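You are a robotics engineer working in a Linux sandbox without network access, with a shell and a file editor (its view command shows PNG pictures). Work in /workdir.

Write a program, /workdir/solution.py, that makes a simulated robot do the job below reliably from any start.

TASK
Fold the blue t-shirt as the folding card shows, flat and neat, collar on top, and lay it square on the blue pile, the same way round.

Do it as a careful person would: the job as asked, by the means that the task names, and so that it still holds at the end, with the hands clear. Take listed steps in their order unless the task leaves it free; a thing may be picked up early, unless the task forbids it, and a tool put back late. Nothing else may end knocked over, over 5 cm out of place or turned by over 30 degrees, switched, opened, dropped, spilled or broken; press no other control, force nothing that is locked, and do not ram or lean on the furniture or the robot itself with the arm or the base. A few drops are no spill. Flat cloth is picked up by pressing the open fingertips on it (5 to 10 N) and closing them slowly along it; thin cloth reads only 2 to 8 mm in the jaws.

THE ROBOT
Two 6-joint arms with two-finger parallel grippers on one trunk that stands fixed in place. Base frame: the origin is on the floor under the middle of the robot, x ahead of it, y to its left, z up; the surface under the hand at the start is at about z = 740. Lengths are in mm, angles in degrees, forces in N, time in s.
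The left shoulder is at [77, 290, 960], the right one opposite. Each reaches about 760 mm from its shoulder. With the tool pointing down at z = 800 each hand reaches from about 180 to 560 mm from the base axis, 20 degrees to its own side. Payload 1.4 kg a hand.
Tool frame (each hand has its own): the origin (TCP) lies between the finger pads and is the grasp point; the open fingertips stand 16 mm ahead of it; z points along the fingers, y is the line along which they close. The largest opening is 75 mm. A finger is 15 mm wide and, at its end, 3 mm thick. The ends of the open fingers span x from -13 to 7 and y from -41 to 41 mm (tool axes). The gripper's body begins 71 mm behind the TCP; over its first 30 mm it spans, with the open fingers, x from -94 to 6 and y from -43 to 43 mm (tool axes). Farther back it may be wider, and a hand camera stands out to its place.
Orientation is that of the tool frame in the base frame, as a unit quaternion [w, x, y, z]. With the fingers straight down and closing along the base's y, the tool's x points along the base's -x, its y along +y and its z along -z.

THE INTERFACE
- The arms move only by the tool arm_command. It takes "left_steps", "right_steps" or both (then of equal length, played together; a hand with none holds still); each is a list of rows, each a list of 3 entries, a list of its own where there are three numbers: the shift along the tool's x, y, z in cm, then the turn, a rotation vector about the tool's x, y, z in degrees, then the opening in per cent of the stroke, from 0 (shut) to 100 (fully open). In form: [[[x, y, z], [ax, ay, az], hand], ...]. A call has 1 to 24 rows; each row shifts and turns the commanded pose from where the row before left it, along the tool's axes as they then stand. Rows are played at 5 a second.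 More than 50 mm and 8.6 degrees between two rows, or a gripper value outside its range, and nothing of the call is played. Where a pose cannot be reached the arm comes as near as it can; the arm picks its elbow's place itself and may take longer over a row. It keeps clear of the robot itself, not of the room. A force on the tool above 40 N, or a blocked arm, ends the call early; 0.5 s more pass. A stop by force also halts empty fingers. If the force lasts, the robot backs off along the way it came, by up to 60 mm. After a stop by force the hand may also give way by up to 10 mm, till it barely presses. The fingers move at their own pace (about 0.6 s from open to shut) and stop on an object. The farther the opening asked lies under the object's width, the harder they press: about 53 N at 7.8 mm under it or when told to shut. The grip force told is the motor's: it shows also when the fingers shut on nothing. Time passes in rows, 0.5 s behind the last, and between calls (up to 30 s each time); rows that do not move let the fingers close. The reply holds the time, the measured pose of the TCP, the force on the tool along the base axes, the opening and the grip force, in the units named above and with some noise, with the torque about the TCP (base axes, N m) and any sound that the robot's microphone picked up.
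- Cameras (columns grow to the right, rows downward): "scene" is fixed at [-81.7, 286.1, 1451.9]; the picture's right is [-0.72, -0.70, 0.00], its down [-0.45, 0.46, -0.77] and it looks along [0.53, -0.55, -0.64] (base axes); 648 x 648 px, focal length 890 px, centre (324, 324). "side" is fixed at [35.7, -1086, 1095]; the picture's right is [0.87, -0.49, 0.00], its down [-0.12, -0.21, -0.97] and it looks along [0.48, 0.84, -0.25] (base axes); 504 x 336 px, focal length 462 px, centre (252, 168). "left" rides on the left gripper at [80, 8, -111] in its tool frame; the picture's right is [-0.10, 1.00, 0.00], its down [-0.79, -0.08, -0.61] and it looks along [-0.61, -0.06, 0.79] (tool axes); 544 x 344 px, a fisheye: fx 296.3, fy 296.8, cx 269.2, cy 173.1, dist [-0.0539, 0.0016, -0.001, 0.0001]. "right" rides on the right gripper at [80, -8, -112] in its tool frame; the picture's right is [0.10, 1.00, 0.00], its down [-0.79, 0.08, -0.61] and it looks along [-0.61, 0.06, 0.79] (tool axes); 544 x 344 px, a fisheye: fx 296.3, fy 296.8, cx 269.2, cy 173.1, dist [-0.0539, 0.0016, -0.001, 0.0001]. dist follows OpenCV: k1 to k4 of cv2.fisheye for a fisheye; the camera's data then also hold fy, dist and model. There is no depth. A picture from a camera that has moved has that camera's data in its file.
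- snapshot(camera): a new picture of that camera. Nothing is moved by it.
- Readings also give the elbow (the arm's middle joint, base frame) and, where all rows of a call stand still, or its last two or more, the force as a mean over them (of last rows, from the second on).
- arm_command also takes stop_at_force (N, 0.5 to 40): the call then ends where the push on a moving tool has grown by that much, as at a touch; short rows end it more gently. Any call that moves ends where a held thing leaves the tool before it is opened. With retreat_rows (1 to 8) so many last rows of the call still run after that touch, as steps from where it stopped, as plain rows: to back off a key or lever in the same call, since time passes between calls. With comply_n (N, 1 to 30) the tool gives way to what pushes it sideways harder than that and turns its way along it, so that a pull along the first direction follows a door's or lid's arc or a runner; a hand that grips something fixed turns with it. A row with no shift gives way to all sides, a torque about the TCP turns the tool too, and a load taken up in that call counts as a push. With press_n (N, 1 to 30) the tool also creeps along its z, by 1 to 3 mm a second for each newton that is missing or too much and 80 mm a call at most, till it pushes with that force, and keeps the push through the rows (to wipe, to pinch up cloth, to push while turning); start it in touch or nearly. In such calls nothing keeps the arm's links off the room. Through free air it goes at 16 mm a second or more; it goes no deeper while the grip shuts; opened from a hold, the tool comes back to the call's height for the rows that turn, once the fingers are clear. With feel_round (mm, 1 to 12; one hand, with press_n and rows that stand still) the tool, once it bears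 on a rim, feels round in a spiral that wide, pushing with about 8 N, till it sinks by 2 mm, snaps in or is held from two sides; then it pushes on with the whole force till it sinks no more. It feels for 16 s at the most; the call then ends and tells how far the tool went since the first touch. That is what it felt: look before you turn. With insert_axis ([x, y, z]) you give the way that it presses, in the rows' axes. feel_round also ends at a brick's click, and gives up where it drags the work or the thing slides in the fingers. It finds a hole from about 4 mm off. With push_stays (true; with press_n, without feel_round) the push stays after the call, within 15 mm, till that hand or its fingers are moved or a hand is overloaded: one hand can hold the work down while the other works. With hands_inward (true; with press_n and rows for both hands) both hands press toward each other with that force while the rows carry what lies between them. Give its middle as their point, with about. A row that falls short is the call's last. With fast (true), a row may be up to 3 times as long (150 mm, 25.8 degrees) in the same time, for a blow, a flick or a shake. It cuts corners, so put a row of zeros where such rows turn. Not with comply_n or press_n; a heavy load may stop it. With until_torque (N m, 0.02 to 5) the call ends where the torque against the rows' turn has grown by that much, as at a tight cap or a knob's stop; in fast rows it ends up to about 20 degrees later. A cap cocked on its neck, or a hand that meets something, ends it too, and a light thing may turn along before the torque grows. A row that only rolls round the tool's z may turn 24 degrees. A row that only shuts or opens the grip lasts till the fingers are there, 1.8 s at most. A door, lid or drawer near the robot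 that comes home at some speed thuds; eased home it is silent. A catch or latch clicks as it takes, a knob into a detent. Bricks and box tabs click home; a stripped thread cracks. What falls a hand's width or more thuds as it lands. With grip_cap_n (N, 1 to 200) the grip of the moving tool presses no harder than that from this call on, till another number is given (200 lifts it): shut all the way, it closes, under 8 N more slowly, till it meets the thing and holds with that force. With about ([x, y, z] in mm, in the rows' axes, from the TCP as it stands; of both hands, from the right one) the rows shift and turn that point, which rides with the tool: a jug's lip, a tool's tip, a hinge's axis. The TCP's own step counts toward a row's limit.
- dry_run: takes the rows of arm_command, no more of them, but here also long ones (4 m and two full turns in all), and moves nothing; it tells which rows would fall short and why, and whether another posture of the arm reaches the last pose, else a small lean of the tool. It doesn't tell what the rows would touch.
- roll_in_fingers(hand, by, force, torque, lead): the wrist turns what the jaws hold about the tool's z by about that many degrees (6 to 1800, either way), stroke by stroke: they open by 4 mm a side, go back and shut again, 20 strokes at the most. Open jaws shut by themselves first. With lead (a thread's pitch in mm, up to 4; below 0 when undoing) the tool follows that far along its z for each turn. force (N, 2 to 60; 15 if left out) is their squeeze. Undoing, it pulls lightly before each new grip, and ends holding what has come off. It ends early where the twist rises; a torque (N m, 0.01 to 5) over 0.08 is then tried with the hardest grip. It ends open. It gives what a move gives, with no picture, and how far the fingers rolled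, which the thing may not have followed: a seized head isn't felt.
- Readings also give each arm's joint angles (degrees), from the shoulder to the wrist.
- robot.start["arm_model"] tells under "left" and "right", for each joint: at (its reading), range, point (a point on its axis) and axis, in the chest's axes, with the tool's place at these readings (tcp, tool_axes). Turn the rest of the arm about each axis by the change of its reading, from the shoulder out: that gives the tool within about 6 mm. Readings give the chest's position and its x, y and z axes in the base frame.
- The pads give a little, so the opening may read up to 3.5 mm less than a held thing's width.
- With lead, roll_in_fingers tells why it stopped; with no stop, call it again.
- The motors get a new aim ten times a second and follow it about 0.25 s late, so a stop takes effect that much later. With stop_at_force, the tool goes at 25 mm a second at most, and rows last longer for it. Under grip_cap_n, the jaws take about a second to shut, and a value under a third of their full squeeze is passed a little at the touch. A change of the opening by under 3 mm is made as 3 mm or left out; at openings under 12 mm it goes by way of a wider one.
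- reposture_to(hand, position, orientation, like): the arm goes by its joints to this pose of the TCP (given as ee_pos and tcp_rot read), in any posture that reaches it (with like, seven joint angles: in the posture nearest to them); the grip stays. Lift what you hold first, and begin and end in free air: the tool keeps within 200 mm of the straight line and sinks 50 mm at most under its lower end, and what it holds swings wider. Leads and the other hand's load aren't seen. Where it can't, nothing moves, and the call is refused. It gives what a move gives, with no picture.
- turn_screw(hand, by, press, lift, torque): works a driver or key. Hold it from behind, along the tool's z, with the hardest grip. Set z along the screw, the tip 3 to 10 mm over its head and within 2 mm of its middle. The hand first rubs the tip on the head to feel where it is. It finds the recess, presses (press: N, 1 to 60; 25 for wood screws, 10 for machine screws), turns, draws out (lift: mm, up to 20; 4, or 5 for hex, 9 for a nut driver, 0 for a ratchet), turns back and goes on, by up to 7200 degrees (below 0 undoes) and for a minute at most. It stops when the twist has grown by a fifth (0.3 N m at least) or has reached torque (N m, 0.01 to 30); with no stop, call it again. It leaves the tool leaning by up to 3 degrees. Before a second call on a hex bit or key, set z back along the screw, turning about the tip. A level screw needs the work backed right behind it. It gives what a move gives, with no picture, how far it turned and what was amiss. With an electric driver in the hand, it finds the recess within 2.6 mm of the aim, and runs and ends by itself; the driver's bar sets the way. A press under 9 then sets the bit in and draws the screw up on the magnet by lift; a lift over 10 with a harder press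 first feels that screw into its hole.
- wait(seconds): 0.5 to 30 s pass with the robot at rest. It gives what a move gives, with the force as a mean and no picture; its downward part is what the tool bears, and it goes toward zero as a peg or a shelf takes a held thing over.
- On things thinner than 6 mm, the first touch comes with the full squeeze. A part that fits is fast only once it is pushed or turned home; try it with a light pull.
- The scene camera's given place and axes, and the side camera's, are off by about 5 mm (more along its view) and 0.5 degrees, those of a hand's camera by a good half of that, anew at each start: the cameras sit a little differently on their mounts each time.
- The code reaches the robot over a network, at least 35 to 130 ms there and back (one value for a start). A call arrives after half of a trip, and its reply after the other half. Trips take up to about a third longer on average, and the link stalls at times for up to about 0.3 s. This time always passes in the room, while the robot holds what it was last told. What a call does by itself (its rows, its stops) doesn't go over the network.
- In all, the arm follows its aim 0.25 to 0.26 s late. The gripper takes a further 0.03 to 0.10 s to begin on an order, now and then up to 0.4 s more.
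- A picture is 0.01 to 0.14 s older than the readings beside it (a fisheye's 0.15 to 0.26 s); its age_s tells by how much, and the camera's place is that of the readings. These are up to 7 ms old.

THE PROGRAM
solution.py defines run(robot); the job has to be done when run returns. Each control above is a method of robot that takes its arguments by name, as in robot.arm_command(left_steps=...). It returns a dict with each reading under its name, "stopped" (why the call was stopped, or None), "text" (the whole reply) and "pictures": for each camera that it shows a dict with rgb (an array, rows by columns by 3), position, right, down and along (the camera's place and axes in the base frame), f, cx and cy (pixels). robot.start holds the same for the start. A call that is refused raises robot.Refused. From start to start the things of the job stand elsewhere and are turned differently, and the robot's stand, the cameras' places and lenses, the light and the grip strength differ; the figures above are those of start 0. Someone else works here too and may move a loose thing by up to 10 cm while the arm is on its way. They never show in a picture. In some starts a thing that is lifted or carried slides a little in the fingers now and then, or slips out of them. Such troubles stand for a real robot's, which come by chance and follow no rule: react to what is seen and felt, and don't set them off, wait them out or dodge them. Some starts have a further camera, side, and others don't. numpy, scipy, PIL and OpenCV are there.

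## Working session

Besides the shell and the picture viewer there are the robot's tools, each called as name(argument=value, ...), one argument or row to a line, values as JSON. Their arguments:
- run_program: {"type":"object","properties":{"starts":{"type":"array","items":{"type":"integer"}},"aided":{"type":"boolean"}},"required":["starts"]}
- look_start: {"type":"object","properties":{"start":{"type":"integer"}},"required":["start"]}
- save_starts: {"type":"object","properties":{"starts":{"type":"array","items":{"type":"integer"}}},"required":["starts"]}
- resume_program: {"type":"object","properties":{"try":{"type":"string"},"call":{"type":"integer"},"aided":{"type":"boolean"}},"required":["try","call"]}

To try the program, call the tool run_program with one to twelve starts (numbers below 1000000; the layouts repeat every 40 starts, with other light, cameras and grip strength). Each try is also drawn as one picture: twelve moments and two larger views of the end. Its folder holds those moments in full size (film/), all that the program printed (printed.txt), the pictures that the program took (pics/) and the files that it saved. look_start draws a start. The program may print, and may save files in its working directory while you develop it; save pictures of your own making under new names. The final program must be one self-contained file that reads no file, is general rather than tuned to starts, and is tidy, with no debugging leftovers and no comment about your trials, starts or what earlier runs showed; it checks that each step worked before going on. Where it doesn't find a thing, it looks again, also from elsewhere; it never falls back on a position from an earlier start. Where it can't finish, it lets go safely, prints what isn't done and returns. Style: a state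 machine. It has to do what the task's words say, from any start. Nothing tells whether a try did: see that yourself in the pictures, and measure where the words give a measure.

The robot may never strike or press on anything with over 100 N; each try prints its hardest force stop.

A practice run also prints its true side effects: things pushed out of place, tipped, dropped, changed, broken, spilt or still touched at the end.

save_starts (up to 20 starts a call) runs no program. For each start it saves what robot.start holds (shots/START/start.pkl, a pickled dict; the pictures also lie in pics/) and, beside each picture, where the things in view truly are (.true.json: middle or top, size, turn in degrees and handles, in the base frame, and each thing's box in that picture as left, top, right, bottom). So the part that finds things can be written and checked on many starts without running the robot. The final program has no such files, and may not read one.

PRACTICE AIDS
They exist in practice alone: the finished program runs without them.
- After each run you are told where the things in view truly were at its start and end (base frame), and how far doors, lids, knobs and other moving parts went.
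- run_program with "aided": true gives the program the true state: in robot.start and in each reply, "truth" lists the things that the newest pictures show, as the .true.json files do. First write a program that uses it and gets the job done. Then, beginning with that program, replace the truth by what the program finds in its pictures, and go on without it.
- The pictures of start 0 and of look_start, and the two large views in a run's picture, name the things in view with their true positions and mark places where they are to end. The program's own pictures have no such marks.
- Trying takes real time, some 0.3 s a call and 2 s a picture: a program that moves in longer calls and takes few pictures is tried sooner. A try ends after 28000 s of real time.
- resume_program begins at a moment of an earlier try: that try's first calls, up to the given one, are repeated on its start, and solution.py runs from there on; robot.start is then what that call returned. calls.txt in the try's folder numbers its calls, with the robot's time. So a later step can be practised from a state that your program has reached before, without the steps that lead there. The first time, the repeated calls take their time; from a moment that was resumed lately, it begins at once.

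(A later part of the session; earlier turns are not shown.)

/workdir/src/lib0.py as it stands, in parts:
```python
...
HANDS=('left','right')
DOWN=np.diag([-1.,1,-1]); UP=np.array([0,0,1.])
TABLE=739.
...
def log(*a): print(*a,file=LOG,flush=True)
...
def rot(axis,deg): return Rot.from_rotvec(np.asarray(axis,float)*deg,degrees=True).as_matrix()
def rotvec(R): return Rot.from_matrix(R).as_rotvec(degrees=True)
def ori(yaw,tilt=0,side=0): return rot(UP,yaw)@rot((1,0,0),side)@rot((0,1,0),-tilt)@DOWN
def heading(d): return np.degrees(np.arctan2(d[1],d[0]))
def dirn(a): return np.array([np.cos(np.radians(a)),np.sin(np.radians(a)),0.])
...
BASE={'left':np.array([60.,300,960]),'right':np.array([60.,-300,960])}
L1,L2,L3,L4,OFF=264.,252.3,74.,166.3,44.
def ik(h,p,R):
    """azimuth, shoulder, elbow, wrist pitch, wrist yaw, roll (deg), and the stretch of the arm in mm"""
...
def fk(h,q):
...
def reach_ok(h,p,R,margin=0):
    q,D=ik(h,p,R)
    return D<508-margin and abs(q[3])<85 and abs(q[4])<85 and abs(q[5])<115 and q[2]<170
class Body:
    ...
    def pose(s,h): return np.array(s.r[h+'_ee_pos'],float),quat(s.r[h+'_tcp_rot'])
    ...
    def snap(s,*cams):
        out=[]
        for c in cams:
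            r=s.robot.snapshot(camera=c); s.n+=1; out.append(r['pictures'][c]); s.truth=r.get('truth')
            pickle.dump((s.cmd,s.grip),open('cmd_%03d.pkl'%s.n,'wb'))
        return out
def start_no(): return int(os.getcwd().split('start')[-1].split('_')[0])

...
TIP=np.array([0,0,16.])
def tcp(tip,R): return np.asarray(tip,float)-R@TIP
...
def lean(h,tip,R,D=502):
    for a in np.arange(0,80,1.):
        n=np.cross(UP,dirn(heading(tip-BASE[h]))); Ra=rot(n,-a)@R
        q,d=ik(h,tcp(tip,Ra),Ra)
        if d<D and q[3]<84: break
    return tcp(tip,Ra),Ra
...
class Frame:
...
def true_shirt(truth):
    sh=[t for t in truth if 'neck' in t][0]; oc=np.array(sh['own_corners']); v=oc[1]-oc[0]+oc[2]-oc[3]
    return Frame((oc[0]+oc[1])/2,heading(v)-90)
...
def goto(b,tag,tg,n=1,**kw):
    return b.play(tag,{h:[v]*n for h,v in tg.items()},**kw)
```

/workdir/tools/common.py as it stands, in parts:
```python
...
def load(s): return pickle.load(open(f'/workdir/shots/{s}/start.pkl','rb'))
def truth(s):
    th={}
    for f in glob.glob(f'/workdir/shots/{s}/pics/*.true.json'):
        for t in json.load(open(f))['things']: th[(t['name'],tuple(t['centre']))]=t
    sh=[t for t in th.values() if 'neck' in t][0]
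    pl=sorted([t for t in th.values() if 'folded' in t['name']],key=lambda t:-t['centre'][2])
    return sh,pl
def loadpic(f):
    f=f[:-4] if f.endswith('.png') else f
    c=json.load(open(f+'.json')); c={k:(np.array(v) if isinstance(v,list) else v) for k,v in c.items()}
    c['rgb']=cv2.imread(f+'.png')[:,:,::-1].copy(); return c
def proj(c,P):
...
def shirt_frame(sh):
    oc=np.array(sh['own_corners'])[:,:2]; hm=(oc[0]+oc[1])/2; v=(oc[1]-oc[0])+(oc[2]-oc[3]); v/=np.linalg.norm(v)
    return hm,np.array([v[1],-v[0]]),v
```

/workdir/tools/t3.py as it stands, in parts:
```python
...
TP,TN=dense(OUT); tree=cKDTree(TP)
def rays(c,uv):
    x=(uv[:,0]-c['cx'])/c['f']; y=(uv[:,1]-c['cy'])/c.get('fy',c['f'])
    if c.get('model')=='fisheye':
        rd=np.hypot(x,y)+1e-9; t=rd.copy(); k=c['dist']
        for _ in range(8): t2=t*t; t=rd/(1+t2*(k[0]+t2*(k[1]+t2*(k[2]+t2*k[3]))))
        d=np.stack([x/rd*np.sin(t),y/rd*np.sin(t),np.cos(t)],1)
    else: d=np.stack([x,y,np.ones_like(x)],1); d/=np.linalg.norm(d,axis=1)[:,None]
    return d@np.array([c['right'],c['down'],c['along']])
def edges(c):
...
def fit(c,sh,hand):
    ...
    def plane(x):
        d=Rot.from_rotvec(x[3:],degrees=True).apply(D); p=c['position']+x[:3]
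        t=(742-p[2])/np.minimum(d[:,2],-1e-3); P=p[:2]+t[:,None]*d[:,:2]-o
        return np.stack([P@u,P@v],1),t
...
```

```bash
cd /workdir; ls runs/005_start25/pics/*.png | xargs -n1 basename | tr '\n' ' '; grep -h "stopped\|out of reach" runs/005_start{17,25,24,20,28}/log.txt | grep -o "^#[0-9]* [a-z]*\|stopped.*arm)\|(row.*)" | tr '\n' ' ' | cut -c1-1500; echo; grep -v reach runs/005_start25/log.txt | head -15 | cut -c1-200
```

```text
000_left.png 000_right.png 000_scene.png 000_side.png 003_right.png 004_left.png 008_right.png 009_left.png 011_scene.png 013_scene.png 016_scene.png 017_left.png 018_right.png 021_left.png 022_right.png 026_left.png 027_right.png 029_scene.png 031_scene.png 034_scene.png 035_left.png 036_right.png (row 7: the arm would meet the other arm; short by 11.0 mm and 0.0 degrees) (row 3: the arm would meet the robot's body; short by 16.0 mm and 2.0 degrees) (row 8: the arm would meet the other arm; short by 32.0 mm and 2.0 degrees) (row 1: the arm would meet the other arm; short by 4.0 mm and 0.0 degrees) (row 1: the arm would meet the other arm; short by 8.0 mm and 0.0 degrees)', 'right hand out of reach, approached as far as the arm can: row 1 (row 1: the arm would meet the other arm; short by 11.0 mm and 0.0 degrees) (row 1: the arm would meet the other arm; short by 34.0 mm and 0.0 degrees) (row 1: the arm would meet the other arm; short by 4.0 mm and 0.0 degrees) (row 3: the arm would meet the robot's body; short by 9.0 mm and 1.0 degrees) (row 8: the arm would meet the other arm; short by 39.0 mm and 3.0 degrees) (row 1: the arm would meet the other arm; short by 11.0 mm and 0.0 degrees)', 'right hand out of reach, approached as far as the arm can: row 1 (row 1: the arm would meet the other arm; short by 12.0 mm and 1.0 degrees) (row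 1: the arm would meet the other arm; short by 21.0 mm and 0.0 degrees) (row 5: joint 4 at its end (1 is at the shoulder); short by 5.0 mm and 0.0 degrees) (row 8: the arm would meet the other arm; short by 25.0 mm and 1.0 degrees) (row 7: joint 4 at its end (1 is at the shoulder); short by 24.0 mm and 2.0 degrees)', 'right hand out of reach, approached as far as the arm can: row 7 (row 7: joint 4 at its end (1 is at the shoulder); short by 3

right yaw -10.479165001522233 tilt 0 [ 520.8 -155.5  739. ]
left yaw -0.47916500152223307 tilt 0 [227.8 -84.1 739. ]
#1 high t1.9 real1 | r [ 519 -173 870] e[3 4 5] r[ 1 -2 -1] F[-6 -2 -2] g40.0 | l [224 -99 870] e[-4 6 4] r[-0 1 -1] F[-3 5 -1] g40.0 
#2 over t3.1 real3 | r [ 517 -174 783] e[-0 2 3] r[ 0 0 -1] F[-2 -1 -1] g40.0 | l [ 224 -103 784] e[-3 2 4] r[-0 1 -1] F[0 0 1] g40.0 
#5 down t4.6 real8 | r [ 519 -174 758] e[ 5 6 13] r[ 1 -1 -1] F[2 1 4] g40.0 | l [ 228 -107 764] e[-3 -7 18] r[-2 0 -1] F[-1 2 2] g40.0 
z {'right': np.float64(2.900512380698842), 'left': np.float64(9.100287974082335)} [array([1.9, 2.2, 2.9]), array([ 0.4, -2.2,  9.1])]
#6 close t6.6 real26 | r [ 521 -164 758] e[ 4 -3 14] r[ 1 -1 0] F[-8 -3 3] g3.2 | l [228 -93 763] e[ -3 -12 10] r[-2 0 0] F[ 2 -6 1] g0.0 
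#9 fold t8.9 real46 | r [511 -48 838] e[ -7 -6 -18] r[-2 3 1] F[-2 -0 -2] g3.2 | l [224 -37 800] e[-4 -1 -1] r[0 1 1] F[ 2 -5 -1] g0.0 
#11 fold t11.1 real68 | r [516 64 770] e[-2 -9 4] r[-2 1 -1] F[-8 -4 1] g3.1 | l [228 4 776] e[-0 -6 9] r[-1 0 0] F[ 0 -1 2] g0.0 
held own [[6, -60, 7], [5, 158, 3], [350, 236, 2], [340, -13, 22]] neck [432, -18, 3] corners [[1, -91], [432, -90], [350, 236], [5, 158]] top 775.0
#13 release t13.2 real87 | r [517 111 848] e[ 3 4 -6] r[ 0 -1 0] F[ 0 -0 -1] g36.3 | l [236 41 854] e[ 7 -5 -3] r[-2 -1 0] F[ 1 -0 0] g36.4 
#14 view t15.5 real91 | l [261 131 982] e[ 1 1 -3] r[-1 0 1] F[ 1 0 -2] g75.0 | r [ 266 -122 986] e[6 8 1] r[ 1 -1 -1] F[2 2 2] g75.0 
after own [[7, -54, 8], [6, 158, 3], [350, 235, 2], [331, 68, 22]] neck [433, -15, 3] corners [[2, -87], [431, -87], [350, 235], [6, 158]] top 763.0
left yaw 9.520834998477767 tilt 0 [524.3 263.3 739. ]
right yaw 4.520834998477767 tilt 22 [231.3 197.  739. ]
```

```bash
cd /workdir; cat > tools/rows.py <<'E'
import sys,cv2,numpy as np,os,glob
# rows.py out height run:idx,idx,... ...   one row per argument; fixed cameras are cropped round a base point
sys.path.insert(0,'/workdir/tools'); from common import *
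out,H=sys.argv[1],int(sys.argv[2]); ctr=np.array([float(x) for x in os.environ.get('CTR','430,30,760').split(',')]); rad=float(os.environ.get('RAD',300))
rows=[]
for a in sys.argv[3:]:
    ims=[]
    for part in a.split('+'):
      run,idx=part.split(':')
      for i in idx.split(','):
        flip=i.endswith('f'); tp=i.endswith('t'); i=i.rstrip('ft')
        fs=sorted(glob.glob(f'/workdir/runs/{run}/pics/*.png'))
        if i[0] in 'slrd':
            fs=[f for f in fs if {'s':'scene','l':'left','r':'right','d':'side'}[i[0]] in os.path.basename(f)]; k=int(i[1:])
            if not -len(fs)<=k<len(fs): continue
            f=fs[k]
        else: f=[f for f in fs if os.path.basename(f).startswith('%03d'%int(i))][0]
        c=loadpic(f); im=c['rgb'][:,:,::-1]
        if tp: im=top(c,ctr[2],ctr[0]-rad,ctr[0]+rad,ctr[1]-rad*.8,ctr[1]+rad*.8,2*rad/H)
        elif 'model' not in c:
            u=proj(c,ctr); r=c['f']*rad/np.linalg.norm(ctr-c['position'])
            im=cv2.getRectSubPix(np.ascontiguousarray(im),(int(2*r),int(1.6*r)),(float(u[0]),float(u[1])))
        elif flip: im=im[::-1,::-1]
        im=cv2.resize(im,(int(im.shape[1]*H/im.shape[0]),H),interpolation=cv2.INTER_CUBIC)
        im=np.clip(im.astype(np.float32)*float(os.environ.get('GAIN',1.25)),0,255).astype(np.uint8)
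        cv2.putText(im,run.replace('_start','/')+' '+os.path.basename(f)[:5],(3,14),0,0.5,(0,255,255),1); ims.append(im)
    if ims: rows.append(np.hstack(ims))
w=max(r.shape[1] for r in rows)
cv2.imwrite(out,np.vstack([np.pad(r,((0,0),(0,w-r.shape[1]),(0,0))) for r in rows]))
E
python3 tools/rows.py v/a.png 290 005_start25:8,9,13,17f 005_start17:8,9,13,17f 005_start24:8,9,13,17f 005_start20:8,9,13,17f
```

```text
(no output)
```

View /workdir/v/a.png

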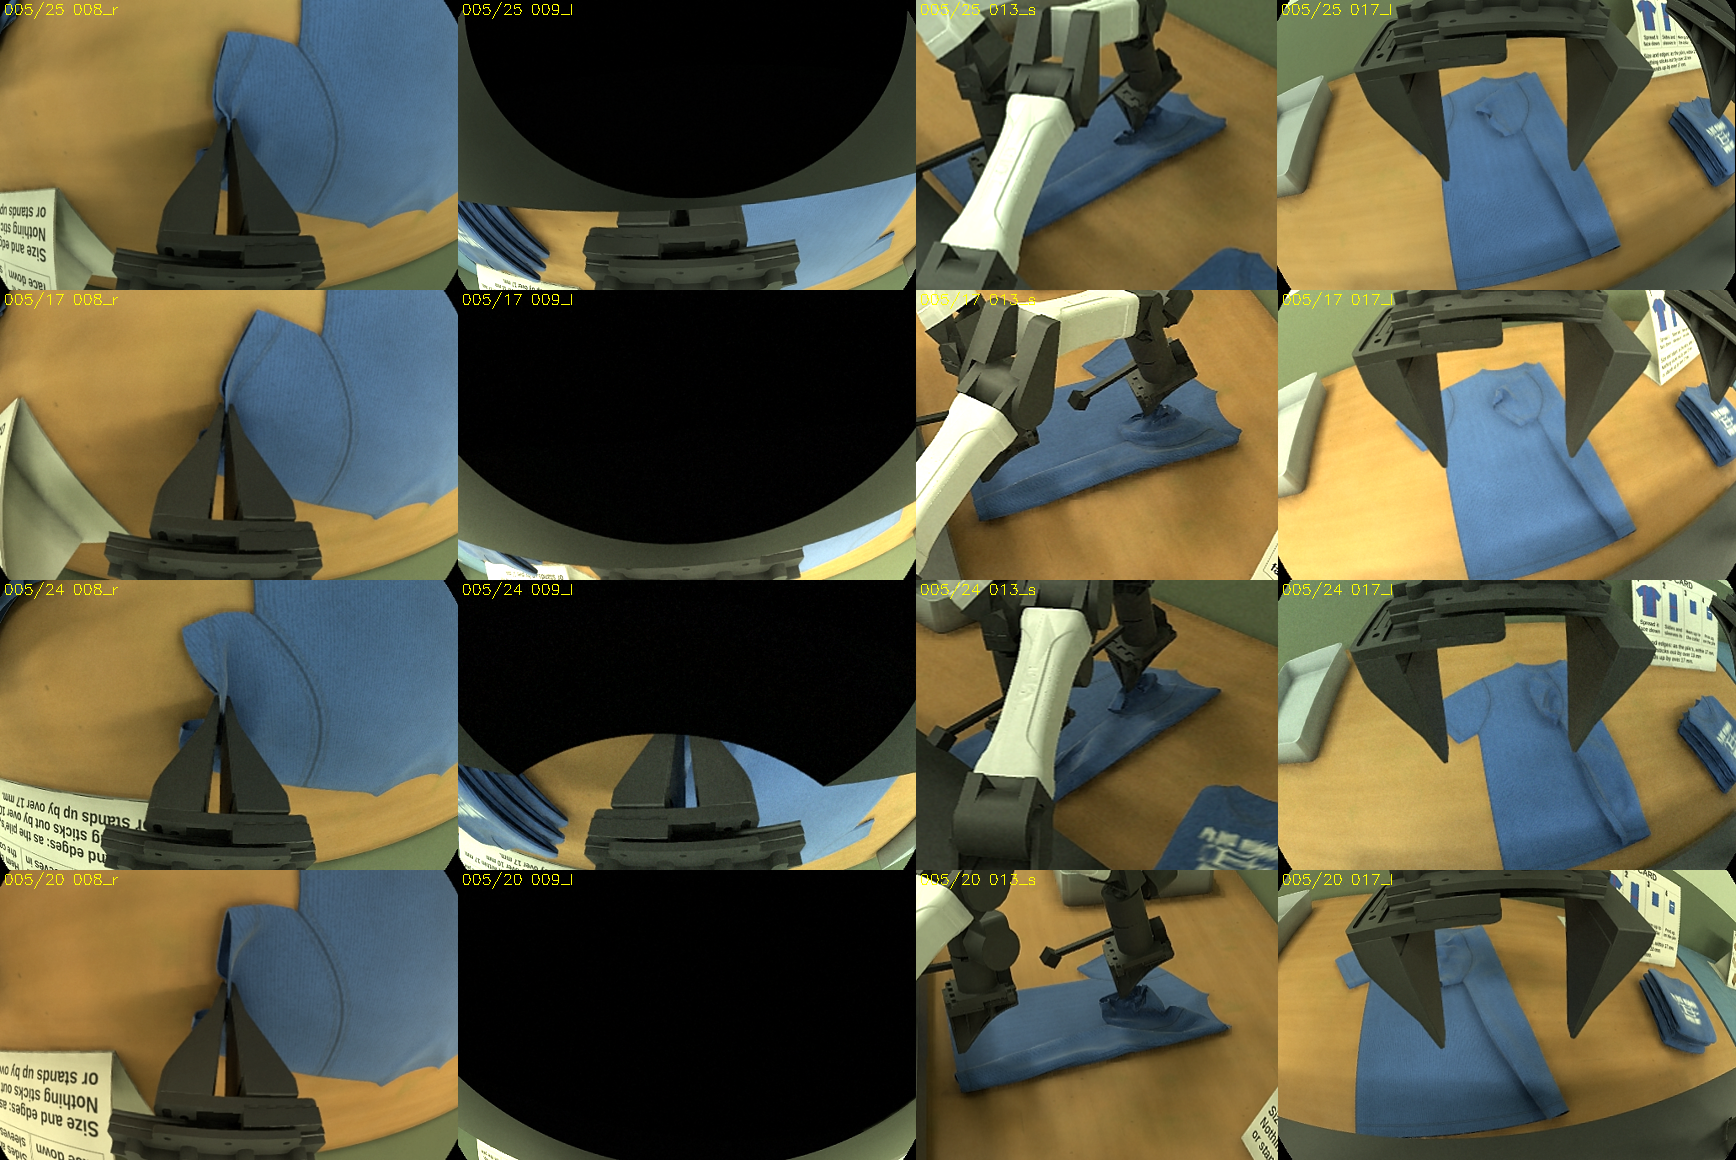

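```bash
cd /workdir; cat > src/e3.py <<'E'
def run(robot):
    b=Body(robot); st=start_no(); rng=np.random.default_rng(st); data=[]; t0=time.time()
    while time.time()-t0<150:
        F=Frame((rng.uniform(185,330),rng.uniform(-100,150)),rng.uniform(-12,14)); sg=rng.choice([-1,1]); a=rng.choice([0,1,rng.uniform()])
        near,far=('left','right') if sg>0 else ('right','left'); tg={}
        mode=rng.uniform()
        for h,(u,v) in ((near,(305,210)),(far,(16,140))):
            tip=F(u,sg*(93+(v-93)*np.cos(np.pi*a)),5+(v-93)*np.sin(np.pi*a))
            if mode<.3: tip=F(mode*1400+10,(1 if h=='left' else -1)*rng.uniform(40,100),rng.uniform(5,200))
            R=ori(rng.uniform(-70,70),rng.uniform(0,45)) if rng.uniform()<.7 else ori(rng.uniform(-110,110))
            R=rot(np.cross(UP,dirn(heading(tip-BASE[h]))),-rng.uniform(0,30)*(rng.uniform()<.4))@R
            tg[h]=lean(h,tip,R)
        if not all(reach_ok(h,*tg[h]) for h in tg): continue
        rows={}
        for h in HANDS:
            p0,R0=b.cmd[h]; p,R=tg[h]; row=[(R0.T@(p-p0)/10).tolist(),rotvec(R0.T@R).tolist(),50]; z=[[0,0,0],[0,0,0],50]
            rows[h+'_steps']=[row,z] if h==near else [z,row]
        try: r=robot.dry_run(**rows)
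        except Exception as e: log(repr(e)); continue
        data.append((tg,r['text'],near))
        if len(data)<8: log({k:v for k,v in r.items()})
    pickle.dump(data,open('dry.pkl','wb')); log(len(data))
E
cat src/lib0.py src/e3.py > solution.py
```

```text
(no output)
```

run_program(
  starts=[0,3,17],
)

```text
start 0: the program ran to its end; ended at 44 s after 396 calls; force stops 0; side effects: none; picture: runs/006_start0/film.png
truly, at the start (base frame, mm): blue t-shirt middle [465.0, -4.0, 742.0], its own corners (two of the hem, then the upper outer ends) [[268.0, -211.0, 742.0], [207.0, 117.0, 742.0], [531.0, 265.0, 743.0], [625.0, -231.0, 743.0]], the middle of its top edge [664.0, 34.0, 742.0], 100% lying open; folded blue t-shirt middle [312.0, -438.0, 792.0], turned -84.0 degrees; folded blue t-shirt middle [324.0, -433.0, 771.0], turned -83.0 degrees; folded blue t-shirt middle [318.0, -431.0, 750.0], turned -85.0 degrees
truly, at the end (base frame, mm): blue t-shirt middle [465.0, -4.0, 742.0], its own corners (two of the hem, then the upper outer ends) [[268.0, -211.0, 742.0], [207.0, 117.0, 742.0], [531.0, 265.0, 743.0], [625.0, -231.0, 743.0]], the middle of its top edge [664.0, 34.0, 742.0], 100% lying open; folded blue t-shirt middle [312.0, -438.0, 792.0], turned -84.0 degrees; folded blue t-shirt middle [324.0, -433.0, 771.0], turned -83.0 degrees; folded blue t-shirt middle [318.0, -431.0, 750.0], turned -85.0 degrees

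start 3: the program ran to its end; ended at 52 s after 386 calls; force stops 0; side effects: none; picture: runs/006_start3/film.png
truly, at the start (base frame, mm): blue t-shirt middle [425.0, 40.0, 742.0], its own corners (two of the hem, then the upper outer ends) [[196.0, -131.0, 742.0], [191.0, 202.0, 742.0], [534.0, 293.0, 742.0], [544.0, -210.0, 743.0]], the middle of its top edge [628.0, 43.0, 742.0], 100% lying open; folded blue t-shirt middle [378.0, -363.0, 792.0], turned -109.0 degrees; folded blue t-shirt middle [386.0, -370.0, 771.0], turned -107.0 degrees; folded blue t-shirt middle [382.0, -361.0, 750.0], turned -110.0 degrees
truly, at the end (base frame, mm): blue t-shirt middle [425.0, 40.0, 742.0], its own corners (two of the hem, then the upper outer ends) [[196.0, -131.0, 742.0], [191.0, 202.0, 742.0], [534.0, 293.0, 742.0], [544.0, -210.0, 743.0]], the middle of its top edge [628.0, 43.0, 742.0], 100% lying open; folded blue t-shirt middle [378.0, -363.0, 792.0], turned -109.0 degrees; folded blue t-shirt middle [386.0, -370.0, 771.0], turned -107.0 degrees; folded blue t-shirt middle [382.0, -361.0, 750.0], turned -110.0 degrees

start 17: the program ran to its end; ended at 41 s after 396 calls; force stops 0; side effects: none; picture: runs/006_start17/film.png
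truly, at the start (base frame, mm): blue t-shirt middle [438.0, 39.0, 742.0], its own corners (two of the hem, then the upper outer ends) [[205.0, -126.0, 742.0], [208.0, 207.0, 742.0], [555.0, 290.0, 743.0], [550.0, -215.0, 743.0]], the middle of its top edge [641.0, 37.0, 742.0], 100% lying open; folded blue t-shirt middle [318.0, -428.0, 792.0], turned -90.0 degrees; folded blue t-shirt middle [331.0, -429.0, 771.0], turned -89.0 degrees; folded blue t-shirt middle [322.0, -426.0, 750.0], turned -92.0 degrees
truly, at the end (base frame, mm): blue t-shirt middle [438.0, 39.0, 742.0], its own corners (two of the hem, then the upper outer ends) [[205.0, -126.0, 742.0], [208.0, 207.0, 742.0], [555.0, 290.0, 743.0], [550.0, -215.0, 743.0]], the middle of its top edge [641.0, 37.0, 742.0], 100% lying open; folded blue t-shirt middle [318.0, -428.0, 792.0], turned -90.0 degrees; folded blue t-shirt middle [331.0, -429.0, 771.0], turned -89.0 degrees; folded blue t-shirt middle [322.0, -426.0, 750.0], turned -92.0 degrees
```

```bash
cd /workdir; cut -c1-420 runs/006_start0/log.txt | head -12; tail -qn1 runs/006*/log.txt
```

```text
{'stopped': None, 'text': 'every row is in reach', 'every row is in reach': '', 'pictures': {}}
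{'stopped': None, 'text': 'every row is in reach', 'every row is in reach': '', 'pictures': {}}
{'stopped': None, 'text': 'every row is in reach', 'every row is in reach': '', 'pictures': {}}
{'stopped': None, 'text': 'every row is in reach', 'every row is in reach': '', 'pictures': {}}
{'stopped': None, 'text': "right hand would fall short: row 2 (row 2: the arm would meet the robot's body; short by 9.0 mm and 2.0 degrees; no clear posture reaches the last pose from here; it does with the tool turned by [29.0, 5.0, 4.0] degrees about the base axes)", 'right hand would fall short': "row 2 (row 2: the arm would meet the robot's body; short by 9.0 mm and 2.0 degrees; no clear posture reaches the last 
{'stopped': None, 'text': 'every row is in reach', 'every row is in reach': '', 'pictures': {}}
{'stopped': None, 'text': 'every row is in reach', 'every row is in reach': '', 'pictures': {}}
396
396
396
386
```

```bash
cd /workdir; cat > tools/coll.py <<'E'
import sys,glob,re; sys.path.insert(0,'/workdir/src')
from lib0 import *
from scipy.optimize import minimize
from collections import Counter
D=[d for f in glob.glob('/workdir/runs/006*/dry.pkl') for d in pickle.load(open(f,'rb'))]
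print(Counter(tuple(re.findall(r'row \d: ([^;]*);',d[1])) for d in D).most_common(8))
def parts(h,p,R):
    q,_=ik(h,p,R); _,_,_,(B,S,E,P,W,_)=fk(h,q); e=dirn(q[0]); pitch=np.radians(q[1]+q[2]+q[3]); x0=np.cos(pitch)*e-np.sin(pitch)*UP
    seg=lambda a,b,n:a+np.linspace(0,1,n)[:,None]*(b-a); T=lambda *v:p+R@np.array(v,float)
    up=np.cross(P-E,np.cross(UP,e)); up/=np.linalg.norm(up)
    return dict(upper=seg(S,E,12),fore=seg(E+up*45+(P-E)*.25,P+up*0,10),elbow=seg(E,E+up*45+(P-E)*.25,4),j4=seg(P,W,4),j5=seg(W-x0*20,W-x0*65,3),barrel=seg(W,T(-44,0,-101),4),
      body=np.array([T(x,y,-86) for x in(-80,-44,-8) for y in(-28,0,28)]),fing=seg(T(-20,0,-60),T(0,0,5),4),cam=seg(T(20,0,-125),T(80,0,-111),3))
names=None;X=[];Y=[];XB=[];YB=[]
for tg,txt,near in D:
    why=re.findall(r'row \d: ([^;]*);',txt)
    A=parts('left',*tg['left']);Bp=parts('right',*tg['right']); names=list(A)
    if not why or all('other arm' in w for w in why):
        X.append([[np.linalg.norm(A[a][:,None]-Bp[b][None],axis=2).min() for b in names] for a in names]); Y.append(bool(why))
    if not why or all('body' in w for w in why):
        XB.append([[min(np.linalg.norm(np.maximum(abs(P[a]-[0,0,885])-[ex,400,35],0),axis=1).min() for P in(A,Bp)) for a in names] for ex in (100,120,140,160)]); YB.append(bool(why))
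X=np.array(X);Y=np.array(Y);XB=np.array(XB);YB=np.array(YB); print(len(Y),Y.sum(),YB.sum())
def clear(r): return (X-r[:,None]-r[None]).reshape(len(X),-1).min(1)
r=minimize(lambda r:np.logaddexp(0,np.where(Y,1,-1)*clear(r)/5).sum()+((r-40)**2).sum()/800,np.full(len(names),40.),method='Powell').x
c=clear(r); print(dict(zip(names,r.round()))); print('hit, highest',np.sort(c[Y])[::-1][:25]); print('free, lowest',np.sort(c[~Y])[:25])
print(Counter(tuple(sorted(names[i] for i in np.unravel_index((x-r[:,None]-r[None]).argmin(),x.shape))) for x in X[Y]).most_common(8))
for k in range(4):
    f=lambda r:(XB[:,k]-r).min(1)
    o=minimize(lambda r:np.logaddexp(0,np.where(YB,1,-1)*f(r)/5).sum()+((r-30)**2).sum()/800,np.full(len(names),30.),method='Powell'); print(k,round(o.fun),dict(zip(names,o.x.round().tolist())),np.sort(f(o.x)[YB])[::-1][:8])
E
python3 tools/coll.py
```

```text
[((), 570), (('the arm would meet the other arm',), 282), (("the arm would meet the robot's body",), 273), (('the arm would meet the other arm', 'the arm would meet the other arm'), 49), (('the arm would meet the other arm', "the arm would meet the robot's body"), 2), (("the arm would meet the robot's body", 'the arm would meet the other arm'), 2)]
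901 331 273
{'upper': np.float64(61.0), 'fore': np.float64(62.0), 'elbow': np.float64(40.0), 'j4': np.float64(47.0), 'j5': np.float64(43.0), 'barrel': np.float64(31.0), 'body': np.float64(19.0), 'fing': np.float64(52.0), 'cam': np.float64(14.0)}
hit, highest [119.3  73.9  63.7  57.7  55.   49.6  47.6  47.4  47.3  47.   43.8  38.9  37.5  34.1  34.   33.2  31.2  30.8  28.6  27.7  26.4  23.9  23.9  21.4  19.7]
free, lowest [-27.7 -26.5 -24.8 -24.2 -18.6 -17.  -16.4 -15.5 -14.9 -13.6 -13.3 -13.1 -13.  -12.  -11.5 -11.5 -11.4 -11.3 -11.3 -11.  -10.7  -9.7  -9.6  -9.2  -9. ]
[(('fore', 'upper'), 76), (('fore', 'fore'), 74), (('fore', 'j5'), 57), (('j5', 'j5'), 26), (('j5', 'upper'), 24), (('fing', 'j5'), 17), (('body', 'j5'), 12), (('body', 'fing'), 9)]
0 363 {'upper': 30.0, 'fore': 108.0, 'elbow': 30.0, 'j4': 30.0, 'j5': 30.0, 'barrel': 30.0, 'body': 30.0, 'fing': 30.0, 'cam': 52.0} [9.8 9.8 9.8 9.8 9.8 9.8 9.8 9.8]
1 313 {'upper': 31.0, 'fore': 87.0, 'elbow': 30.0, 'j4': 30.0, 'j5': 30.0, 'barrel': 30.0, 'body': 84.0, 'fing': 30.0, 'cam': 4.0} [9.5 9.5 9.5 9.5 9.5 9.5 9.5 9.5]
2 307 {'upper': 29.0, 'fore': 70.0, 'elbow': 30.0, 'j4': 30.0, 'j5': 30.0, 'barrel': 30.0, 'body': 64.0, 'fing': 30.0, 'cam': 12.0} [11. 11. 11. 11. 11. 11. 11. 11.]
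3 252 {'upper': 24.0, 'fore': 30.0, 'elbow': 30.0, 'j4': 74.0, 'j5': 30.0, 'barrel': 30.0, 'body': 36.0, 'fing': 30.0, 'cam': 2.0} [16. 16. 16. 16. 16. 16. 16. 16.]
```

```bash
cd /workdir; cat > tools/coll2.py <<'E'
exec(open('/workdir/tools/coll.py').read().split('names=None')[0])
S=[]
for tg,txt,near in D:
    if 'other arm' in txt: continue
    for h in HANDS:
        m=re.search(h+r' hand would fall short: [^(]*\(row \d: ([^;]*); short by ([\d.]+) mm',txt)
        P=parts(h,*tg[h]); S.append((h,P,float(m.group(2)) if m else 0,tg[h]))
Y=np.array([s[2]>0 for s in S]); print(len(Y),Y.sum())
for n in S[0][1]:
    x=np.array([s[1][n][s[1][n][:,0].argmin()] for s in S])
    print(n,'hit',np.percentile(x[Y,0],[0,25,50,75,95,100]),'free',np.percentile(x[~Y,0],[0,1,5,25]))
import cv2
im=np.zeros((500,1000,3),np.uint8)
for s in S:
    c=s[1]['cam'][-1]; cv2.circle(im,(int(c[0]*1.5),int(500-(c[2]-740)*1.5)),2,(0,0,255) if s[2] else (0,255,0),-1)
    cv2.circle(im,(int(500+c[0]*1.5),int(250-c[1]*.6)),2,(0,0,255) if s[2] else (0,255,0),-1)
cv2.imwrite('/workdir/v/a.png',im)
E
python3 tools/coll2.py
```

```text
[((), 570), (('the arm would meet the other arm',), 282), (("the arm would meet the robot's body",), 273), (('the arm would meet the other arm', 'the arm would meet the other arm'), 49), (('the arm would meet the other arm', "the arm would meet the robot's body"), 2), (("the arm would meet the robot's body", 'the arm would meet the other arm'), 2)]
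1686 273
upper hit [61.  65.8 67.2 69.  72.1 78.8] free [-47.   66.   68.8  75. ]
fore hit [ 74.3 138.4 156.8 173.7 198.8 213.4] free [ 18.6 135.4 178.4 231.2]
elbow hit [ 70.5 115.6 130.  142.3 160.9 175.9] free [-47.   66.4 133.7 180.6]
j4 hit [ 81.1 170.2 199.5 223.4 260.9 281.9] free [160.7 199.3 238.2 329. ]
j5 hit [ 83.1 184.9 216.8 240.4 278.2 300.1] free [182.3 231.7 262.9 360.1]
barrel hit [ 82.1 180.3 209.4 231.6 268.5 292. ] free [174.7 224.5 254.9 348.1]
body hit [110.5 173.9 191.4 226.9 258.2 277.2] free [186.7 200.7 233.2 333.8]
fing hit [138.  202.7 224.  254.8 283.9 300.5] free [197.5 226.6 254.3 360.1]
cam hit [ 30.5 114.9 144.7 167.  189.9 241.9] free [107.1 140.9 187.8 285.5]
```

View /workdir/v/a.png

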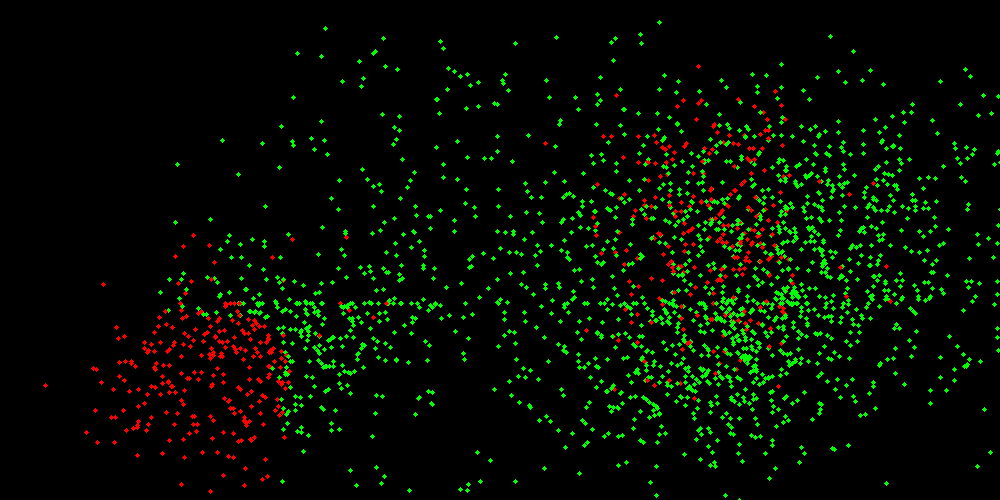

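```bash
cd /workdir/tools; cat > t4.py <<'E'
from common import *
import itertools
ims=[]
for s,n in((11,'scene'),(17,'side'),(6,'side')):
    c=load(s)['pictures'][n]; im=np.clip(c['rgb'][:,:,::-1]*2.,0,255).astype(np.uint8).copy()
    V=np.array(list(itertools.product((-100,160),(-400,400),(833,893))),float)
    for i in range(8):
        for j in range(i):
            if bin(i^j).count('1')==1:
                P=V[i]+np.linspace(0,1,60)[:,None]*(V[j]-V[i])
                for u in proj(c,P):
                    if abs(u).max()<2000: cv2.circle(im,(int(u[0]),int(u[1])),1,(0,0,255),-1)
    ims.append(cv2.resize(im,(int(im.shape[1]*400/im.shape[0]),400)))
cv2.imwrite('../v/a.png',np.hstack(ims))
E
python3 t4.py
```

```text
(no output)
```

View /workdir/v/a.png

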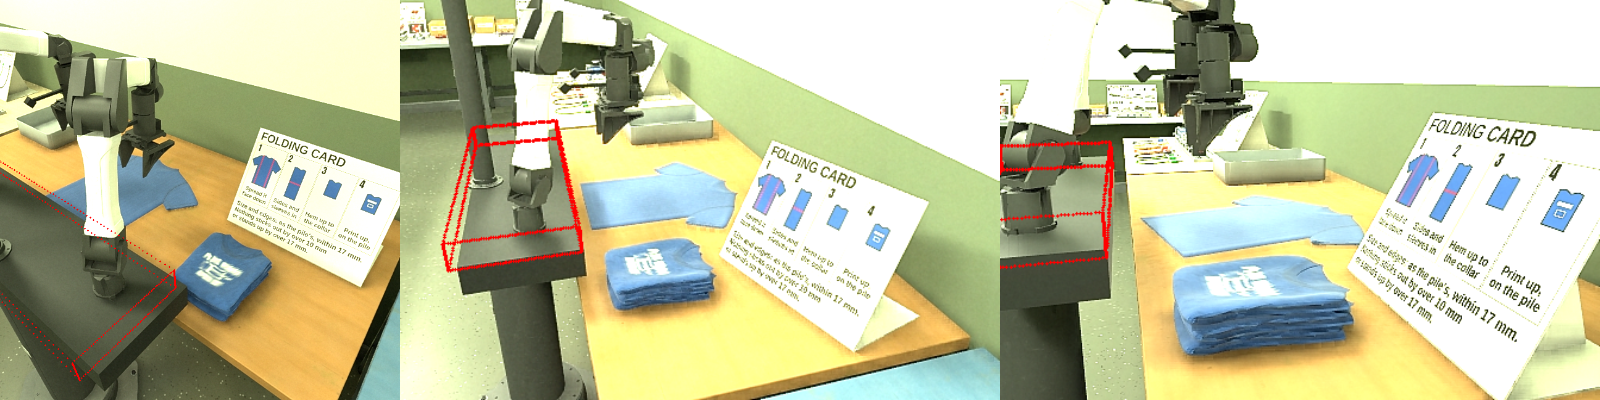

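```bash
cd /workdir; cat > src/lib1.py <<'E'
# ---- vectorised posture search
def unit(v): return v/np.maximum(np.linalg.norm(v,axis=-1,keepdims=True),1e-9)
def dot(a,b): return (a*b).sum(-1)
HAND_BALLS=np.array([[80,0,-111,24],[45,0,-120,12],[-44,0,-120,33],[-44,0,-155,33]]+[[x,y,-86,20] for x in(-78,-44,-10) for y in(-28,28)]+[[-30,0,-55,16]],float)
def posture(h,p,R):
    """p (n,3), R (n,3,3) -> excess over the limits (n), balls (n,m,3), radii (m)"""
    x,z=R[...,0],R[...,2]; W=p-L4*z-OFF*x; e=unit((W-BASE[h])*[1,1,0]); n=np.cross(UP,e)
    d=unit(z-dot(z,n)[:,None]*n); x0=np.cross(n,d); P=W-L3*d; S=BASE[h]+20*e
    r,v=dot(P-S,e),(P-S)[:,2]; D=np.hypot(r,v)
    el=np.arccos(np.clip((D*D-L1*L1-L2*L2)/(2*L1*L2),-1,1)); q2=np.arctan2(r,v)-np.arctan2(L2*np.sin(el),L1+L2*np.cos(el))
    q4=np.degrees(np.arctan2(dot(d,e),d[:,2])%(2*np.pi)-q2-el)-13.76; q5=np.degrees(np.arcsin(np.clip(dot(z,n),-1,1)))
    q6=np.degrees(np.arctan2(dot(x,np.cross(z,x0)),dot(x,x0)))
    over=np.maximum.reduce([D-500,3*(abs(q4)-83),3*(abs(q5)-75),3*(abs(q6)-111),170-D])
    E=S+L1*(np.sin(q2)[:,None]*e+np.cos(q2)[:,None]*UP); up=np.cross(unit(P-E),n); E2=E+45*up+.25*(P-E)
    arm=[S+t*(E-S) for t in(.3,.5,.7,.85,1)]+[E2+t*(P-E2) for t in(0,.25,.5,.75,1)]+[W,W-60*x0]
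    hand=p[:,None]+np.einsum('nij,mj->nmi',R,HAND_BALLS[:,:3])
    return over,np.concatenate([np.stack(arm,1),hand],1)
RADII=np.r_[[58]*5,[58]*4,48,42,42,HAND_BALLS[:,3]]
def box_distance(P,centre,half,R=np.eye(3)):
    q=abs((P-centre)@R)-half
    return np.linalg.norm(np.maximum(q,0),axis=-1)+np.minimum(q.max(-1),0)
def trouble(h,p,R,other=None,boxes=(),floor=TABLE):
    over,B=posture(h,p,R)
    gaps=[B[:,5:,2]-floor-RADII[5:]-6, box_distance(B[:,5:],np.array([30,0,835.]),np.array([130,470,58.]))-RADII[5:]-16]
    gaps+=[box_distance(B,*bx)-RADII-8 for bx in boxes]
    if other is not None:
        gaps.append((np.linalg.norm(B[:,:,None]-other,axis=-1)-RADII[:,None]-RADII).min(-1)-22)
    return np.maximum(over,np.max([-g.min(1) for g in gaps],0))
def balls(h,p,R): return posture(h,p[None],R[None])[1][0]
def oris(A):
    return Rot.from_euler('ZXY',np.c_[A[:,0],A[:,2],-A[:,1]],degrees=True).as_matrix()@DOWN
def solve(h,tip,want,weight=(1,1,1),near=None,**kw):
    """angles (yaw, tilt, side) nearest to those wanted with which the fingertips reach tip"""
    want=np.array(want,float); best=want if near is None else np.array(near,float)
    grid=np.stack(np.meshgrid(*[np.arange(-3,4.)]*3),-1).reshape(-1,3)
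    for step in ((25,10,4,1.5) if near is None else (4,1.5)):
        A=best+grid*step; R=oris(A); t=trouble(h,tip-R@TIP,R,**kw)
        c=(((A-want)*weight)**2).sum(1)**.5+6*np.maximum(t,0); k=c.argmin(); best=A[k]
    return best,t[k]
def pose_of(tip,A):
    R=oris(np.array([A],float))[0]; return tcp(tip,R),R
E
cat > src/e4.py <<'E'
def run(robot):
    b=Body(robot); st=start_no(); rng=np.random.default_rng(st); F=true_shirt(robot.start['truth'])
    pickle.dump(robot.start['truth'],open('truth.pkl','wb')); out=[]
    park={'left':pose_of(np.array([300,380,930.]),(0,0,0)),'right':pose_of(np.array([280,-330,930.]),(0,0,0))}
    for h,o,sg in(('left','right',1),('right','left',-1)):
        goto(b,'park',{o:(*park[o],75)})
        for k in range(14):
            while 1:
                tip=F(rng.uniform(0,400),sg*rng.uniform(-30,200),rng.uniform(90,230))
                A,t=solve(h,tip,(rng.uniform(-80,80),rng.uniform(-15,25),rng.uniform(-10,10)),other=balls(o,*park[o]))
                if t<0: break
            goto(b,'v',{h:(*pose_of(tip,A),75)},3); c=b.snap(h)[0]; out.append((h,b.pose(h),b.r[h+'_joint angles'],c))
    pickle.dump(out,open('views.pkl','wb'))
E
cat src/lib0.py src/lib1.py src/e4.py > solution.py
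```

```text
(no output)
```

run_program(
  starts=[4,6,13,19],
  aided=true,
)

```text
start 4: the program ran to its end; ended at 80 s after 58 calls; force stops 0; side effects: none; picture: runs/007_start4/film.png
truly, at the start (base frame, mm): blue t-shirt middle [440.0, 88.0, 742.0], its own corners (two of the hem, then the upper outer ends) [[255.0, -129.0, 742.0], [175.0, 194.0, 742.0], [491.0, 361.0, 743.0], [612.0, -129.0, 743.0]], the middle of its top edge [637.0, 137.0, 742.0], 100% lying open; folded blue t-shirt middle [352.0, -346.0, 792.0], turned -79.0 degrees; folded blue t-shirt middle [364.0, -340.0, 771.0], turned -78.0 degrees; folded blue t-shirt middle [357.0, -336.0, 750.0], turned -81.0 degrees
truly, at the end (base frame, mm): blue t-shirt middle [440.0, 88.0, 742.0], its own corners (two of the hem, then the upper outer ends) [[255.0, -129.0, 742.0], [175.0, 194.0, 742.0], [491.0, 361.0, 743.0], [612.0, -129.0, 743.0]], the middle of its top edge [637.0, 137.0, 742.0], 100% lying open; folded blue t-shirt middle [352.0, -346.0, 792.0], turned -79.0 degrees; folded blue t-shirt middle [364.0, -340.0, 771.0], turned -78.0 degrees; folded blue t-shirt middle [357.0, -336.0, 750.0], turned -81.0 degrees; folding card middle [624.0, -478.0, 873.0], turned -92.0 degrees

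start 6: the program ran to its end; ended at 80 s after 58 calls; force stops 0; side effects: none; picture: runs/007_start6/film.png
truly, at the start (base frame, mm): blue t-shirt middle [477.0, 68.0, 742.0], its own corners (two of the hem, then the upper outer ends) [[283.0, -141.0, 742.0], [217.0, 186.0, 742.0], [540.0, 338.0, 743.0], [639.0, -156.0, 743.0]], the middle of its top edge [676.0, 108.0, 742.0], 100% lying open; folded blue t-shirt middle [351.0, -439.0, 792.0], turned -90.0 degrees; folded blue t-shirt middle [364.0, -440.0, 771.0], turned -89.0 degrees; folded blue t-shirt middle [356.0, -437.0, 750.0], turned -91.0 degrees
truly, at the end (base frame, mm): blue t-shirt middle [477.0, 68.0, 742.0], its own corners (two of the hem, then the upper outer ends) [[283.0, -141.0, 742.0], [217.0, 186.0, 742.0], [540.0, 338.0, 743.0], [639.0, -156.0, 743.0]], the middle of its top edge [676.0, 108.0, 742.0], 100% lying open; grey tote middle [646.0, 650.0, 777.0], turned 0.0 degrees

start 13: the program ran to its end; ended at 69 s after 58 calls; force stops 0; side effects: none; picture: runs/007_start13/film.png
truly, at the start (base frame, mm): blue t-shirt middle [474.0, 47.0, 742.0], its own corners (two of the hem, then the upper outer ends) [[229.0, -98.0, 742.0], [258.0, 234.0, 742.0], [611.0, 288.0, 743.0], [566.0, -214.0, 743.0]], the middle of its top edge [676.0, 29.0, 742.0], 100% lying open; folded blue t-shirt middle [400.0, -386.0, 792.0], turned -107.0 degrees; folded blue t-shirt middle [408.0, -394.0, 771.0], turned -106.0 degrees; folded blue t-shirt middle [403.0, -385.0, 750.0], turned -109.0 degrees
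truly, at the end (base frame, mm): blue t-shirt middle [474.0, 47.0, 742.0], its own corners (two of the hem, then the upper outer ends) [[229.0, -98.0, 742.0], [258.0, 234.0, 742.0], [611.0, 288.0, 743.0], [566.0, -214.0, 743.0]], the middle of its top edge [676.0, 29.0, 742.0], 100% lying open; folded blue t-shirt middle [400.0, -386.0, 792.0], turned -107.0 degrees; folded blue t-shirt middle [408.0, -394.0, 771.0], turned -106.0 degrees; folded blue t-shirt middle [403.0, -385.0, 750.0], turned -109.0 degrees; grey tote middle [646.0, 650.0, 777.0], turned 0.0 degrees

start 19: the program ran to its end; ended at 71 s after 58 calls; force stops 0; side effects: none; picture: runs/007_start19/film.png
truly, at the start (base frame, mm): blue t-shirt middle [466.0, 70.0, 742.0], its own corners (two of the hem, then the upper outer ends) [[241.0, -105.0, 742.0], [228.0, 228.0, 742.0], [571.0, 327.0, 743.0], [589.0, -177.0, 743.0]], the middle of its top edge [669.0, 78.0, 742.0], 100% lying open; folded blue t-shirt middle [371.0, -415.0, 792.0], turned -73.0 degrees; folded blue t-shirt middle [382.0, -413.0, 771.0], turned -72.0 degrees; folded blue t-shirt middle [375.0, -408.0, 750.0], turned -74.0 degrees
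truly, at the end (base frame, mm): blue t-shirt middle [466.0, 70.0, 742.0], its own corners (two of the hem, then the upper outer ends) [[241.0, -105.0, 742.0], [228.0, 228.0, 742.0], [571.0, 327.0, 743.0], [589.0, -177.0, 743.0]], the middle of its top edge [669.0, 78.0, 742.0], 100% lying open; folding card middle [667.0, -413.0, 873.0], turned -90.0 degrees; folded blue t-shirt middle [371.0, -415.0, 792.0], turned -73.0 degrees; folded blue t-shirt middle [382.0, -413.0, 771.0], turned -72.0 degrees; folded blue t-shirt middle [375.0, -408.0, 750.0], turned -74.0 degrees; grey tote middle [596.0, 650.0, 777.0], turned 0.0 degrees
```

```bash
cd /workdir/tools; grep -c "stopped\|out of reach" ../runs/007*/log.txt; cat > t5.py <<'E'
import sys; sys.path.insert(0,'/workdir/src')
from t3 import *
from lib0 import ik,fk,rot,rotvec
for run in sorted(glob.glob('/workdir/runs/007*')):
  sh=[t for t in pickle.load(open(run+'/truth.pkl','rb')) if 'neck' in t][0]; o,u,v=shirt_frame(sh)
  V=pickle.load(open(run+'/views.pkl','rb'))
  for hand in('left','right'):
    W=[(p,R,c,rays(c,edges(c))[::3]) for h,(p,R),q,c in V if h==hand]
    def corr(x,p,R,mode):
        p1,R1=p,R
        if mode>=1:
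            q,_=ik(hand,p,R); dq=x[6:12].copy()
            if mode>=2:
                J,pts=fk(hand,q)[2:]; r=np.hypot(*(pts[4]-pts[0])[:2])/400; dq[1]+=x[12]*r; dq[2]+=x[13]*np.hypot(*(pts[4]-pts[2])[:2])/250; dq[3]+=x[14]*np.sin(np.radians(q[1:4].sum()))
            p1,R1=fk(hand,q+dq)[:2]
        return p1+R1@x[:3],R1@rot(x[3:6],1)
    def plane(x,mode):
        out=[]
        for p,R,c,D in W:
            p1,R1=corr(x,p,R,mode); M=R1@R.T; d=D@M.T; e=p1+M@(c['position']-p)
            P=e[:2]+((742-e[2])/np.minimum(d[:,2],-1e-3))[:,None]*d[:,:2]-o; out.append(np.stack([P@u,P@v],1))
        return np.vstack(out)
    x=np.zeros(15); sig=np.r_[[6]*3,[4]*3,[2]*9]
    for mode in(0,1,2):
        for gate in ((40,30,20,15,12,10) if mode==0 else (12,10,10)):
            dist,i=tree.query(plane(x,mode)); k=dist<gate
            x=least_squares(lambda x:np.r_[((plane(x,mode)-TP[i])*TN[i]).sum(1)[k]/3,x/sig*3],x,loss='soft_l1').x
        print(run[-7:],hand,mode,'rms %.1f'%np.sqrt(np.mean(dist[k]**2)),k.sum(),x[:6+6*(mode>0)+3*(mode>1)])
E
python3 t5.py
```

```text
../runs/007_start13/log.txt:9
../runs/007_start19/log.txt:8
../runs/007_start4/log.txt:0
../runs/007_start6/log.txt:5
start13 left 0 rms 4.4 2350 [ 5.5 -6.9 10.7  1.5 -0.7 -1.2]
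start13 left 1 rms 3.9 2651 [ 3.2 -1.2 -6.1  1.5 -1.  -1.2  1.8  3.  -3.   1.8 -0.4 -0.4]
start13 left 2 rms 3.8 2763 [ 2.7  0.1 -0.1  1.5 -1.  -1.6  1.5 -0.5  0.7  1.6 -0.5 -0.3  2.1 -2.6  0.7]
start13 right 0 rms 5.5 942 [ -2.3 -13.2  -5.4  -2.5   7.1   0.5]
start13 right 1 rms 5.0 1593 [ -4.2  -3.7 -16.7  -0.5   2.6  -2.   -0.6   3.   -1.2   1.7   0.   -0.6]
start13 right 2 rms 3.8 2712 [-3.3  0.1 -6.6  0.6  0.5 -3.1 -1.2  5.8 -3.7  4.8  0.6 -0.3 -1.6 -0.6  1.6]
start19 left 0 rms 4.5 3316 [-1.9 -1.2  4.2 -1.1  0.9  3.4]
start19 left 1 rms 3.6 3766 [-4.6 -1.7 -7.3 -1.   0.5  2.5  0.5  0.7  1.4 -1.1 -0.7  0.2]
start19 left 2 rms 3.2 3814 [-2.8  1.6 -5.5 -0.1  0.1  2.1  0.4  4.3 -2.   0.8 -0.6  0.5 -1.9  0.5  0.4]
start19 right 0 rms 3.7 2325 [-1.3 -0.1  0.3  0.8  0.3 -2.6]
start19 right 1 rms 3.1 2575 [ -2.4  -0.8 -12.    0.3  -0.   -0.7   0.7   1.4   0.3  -1.5  -1.5  -0.2]
start19 right 2 rms 3.0 2613 [ -1.5   0.5 -15.3   0.4  -0.2  -0.7   0.7   4.9  -8.1   0.5  -1.5  -0.1  -1.3   5.   -1.6]
_start4 left 0 rms 4.3 3127 [ 2.7  4.9  0.1  2.3 -0.2 -0.6]
_start4 left 1 rms 2.2 3698 [  1.5   1.7 -12.5  -0.   -0.2  -0.    1.2   0.9   1.   -1.5  -2.2   0.1]
_start4 left 2 rms 2.2 3700 [  1.9   2.  -12.3   0.   -0.2  -0.1   1.1   1.3   0.6  -1.3  -2.1   0.1  -0.2   0.1   0.1]
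_start4 right 0 rms 4.5 2258 [-7.6 11.3 -5.7 -2.3  3.8  6.9]
_start4 right 1 rms 2.5 3274 [  4.2   6.5 -14.6  -0.2   0.4   5.5  -0.9  -0.3   2.4  -3.5   2.8   0.7]
_start4 right 2 rms 2.3 3285 [ 2.9  7.7 -7.6  0.2  0.5  5.4 -1.  -3.9  4.6 -4.3  3.   0.7  1.6 -0.3  0.7]
_start6 left 0 rms 4.8 1727 [ 7.8 -6.4 -7.  -2.1  1.2 -2.1]
_start6 left 1 rms 3.3 2352 [ 5.8  2.5 -6.6  0.5 -0.3 -2.5 -1.   1.5 -1.5  1.1  2.8 -0.2]
_start6 left 2 rms 3.2 2414 [ 6.1  0.8 -4.2  0.2 -0.5 -2.1 -0.6  2.8 -3.1  1.9  2.4 -0.2 -1.   0.3  0.8]
_start6 right 0 rms 3.9 2702 [-8.4  1.7 -0.2  1.  -1.4 -6.3]
_start6 right 1 rms 2.7 3208 [-2.4  0.1 -9.2  0.2  0.5 -6.3  0.2  0.   1.6 -3.5  0.2 -0.4]
_start6 right 2 rms 2.3 3218 [-1.8 -0.1 -8.8  0.1  0.5 -6.2  0.2  0.5  0.8 -3.4  0.1 -0.4 -0.4  0.5  0. ]
```

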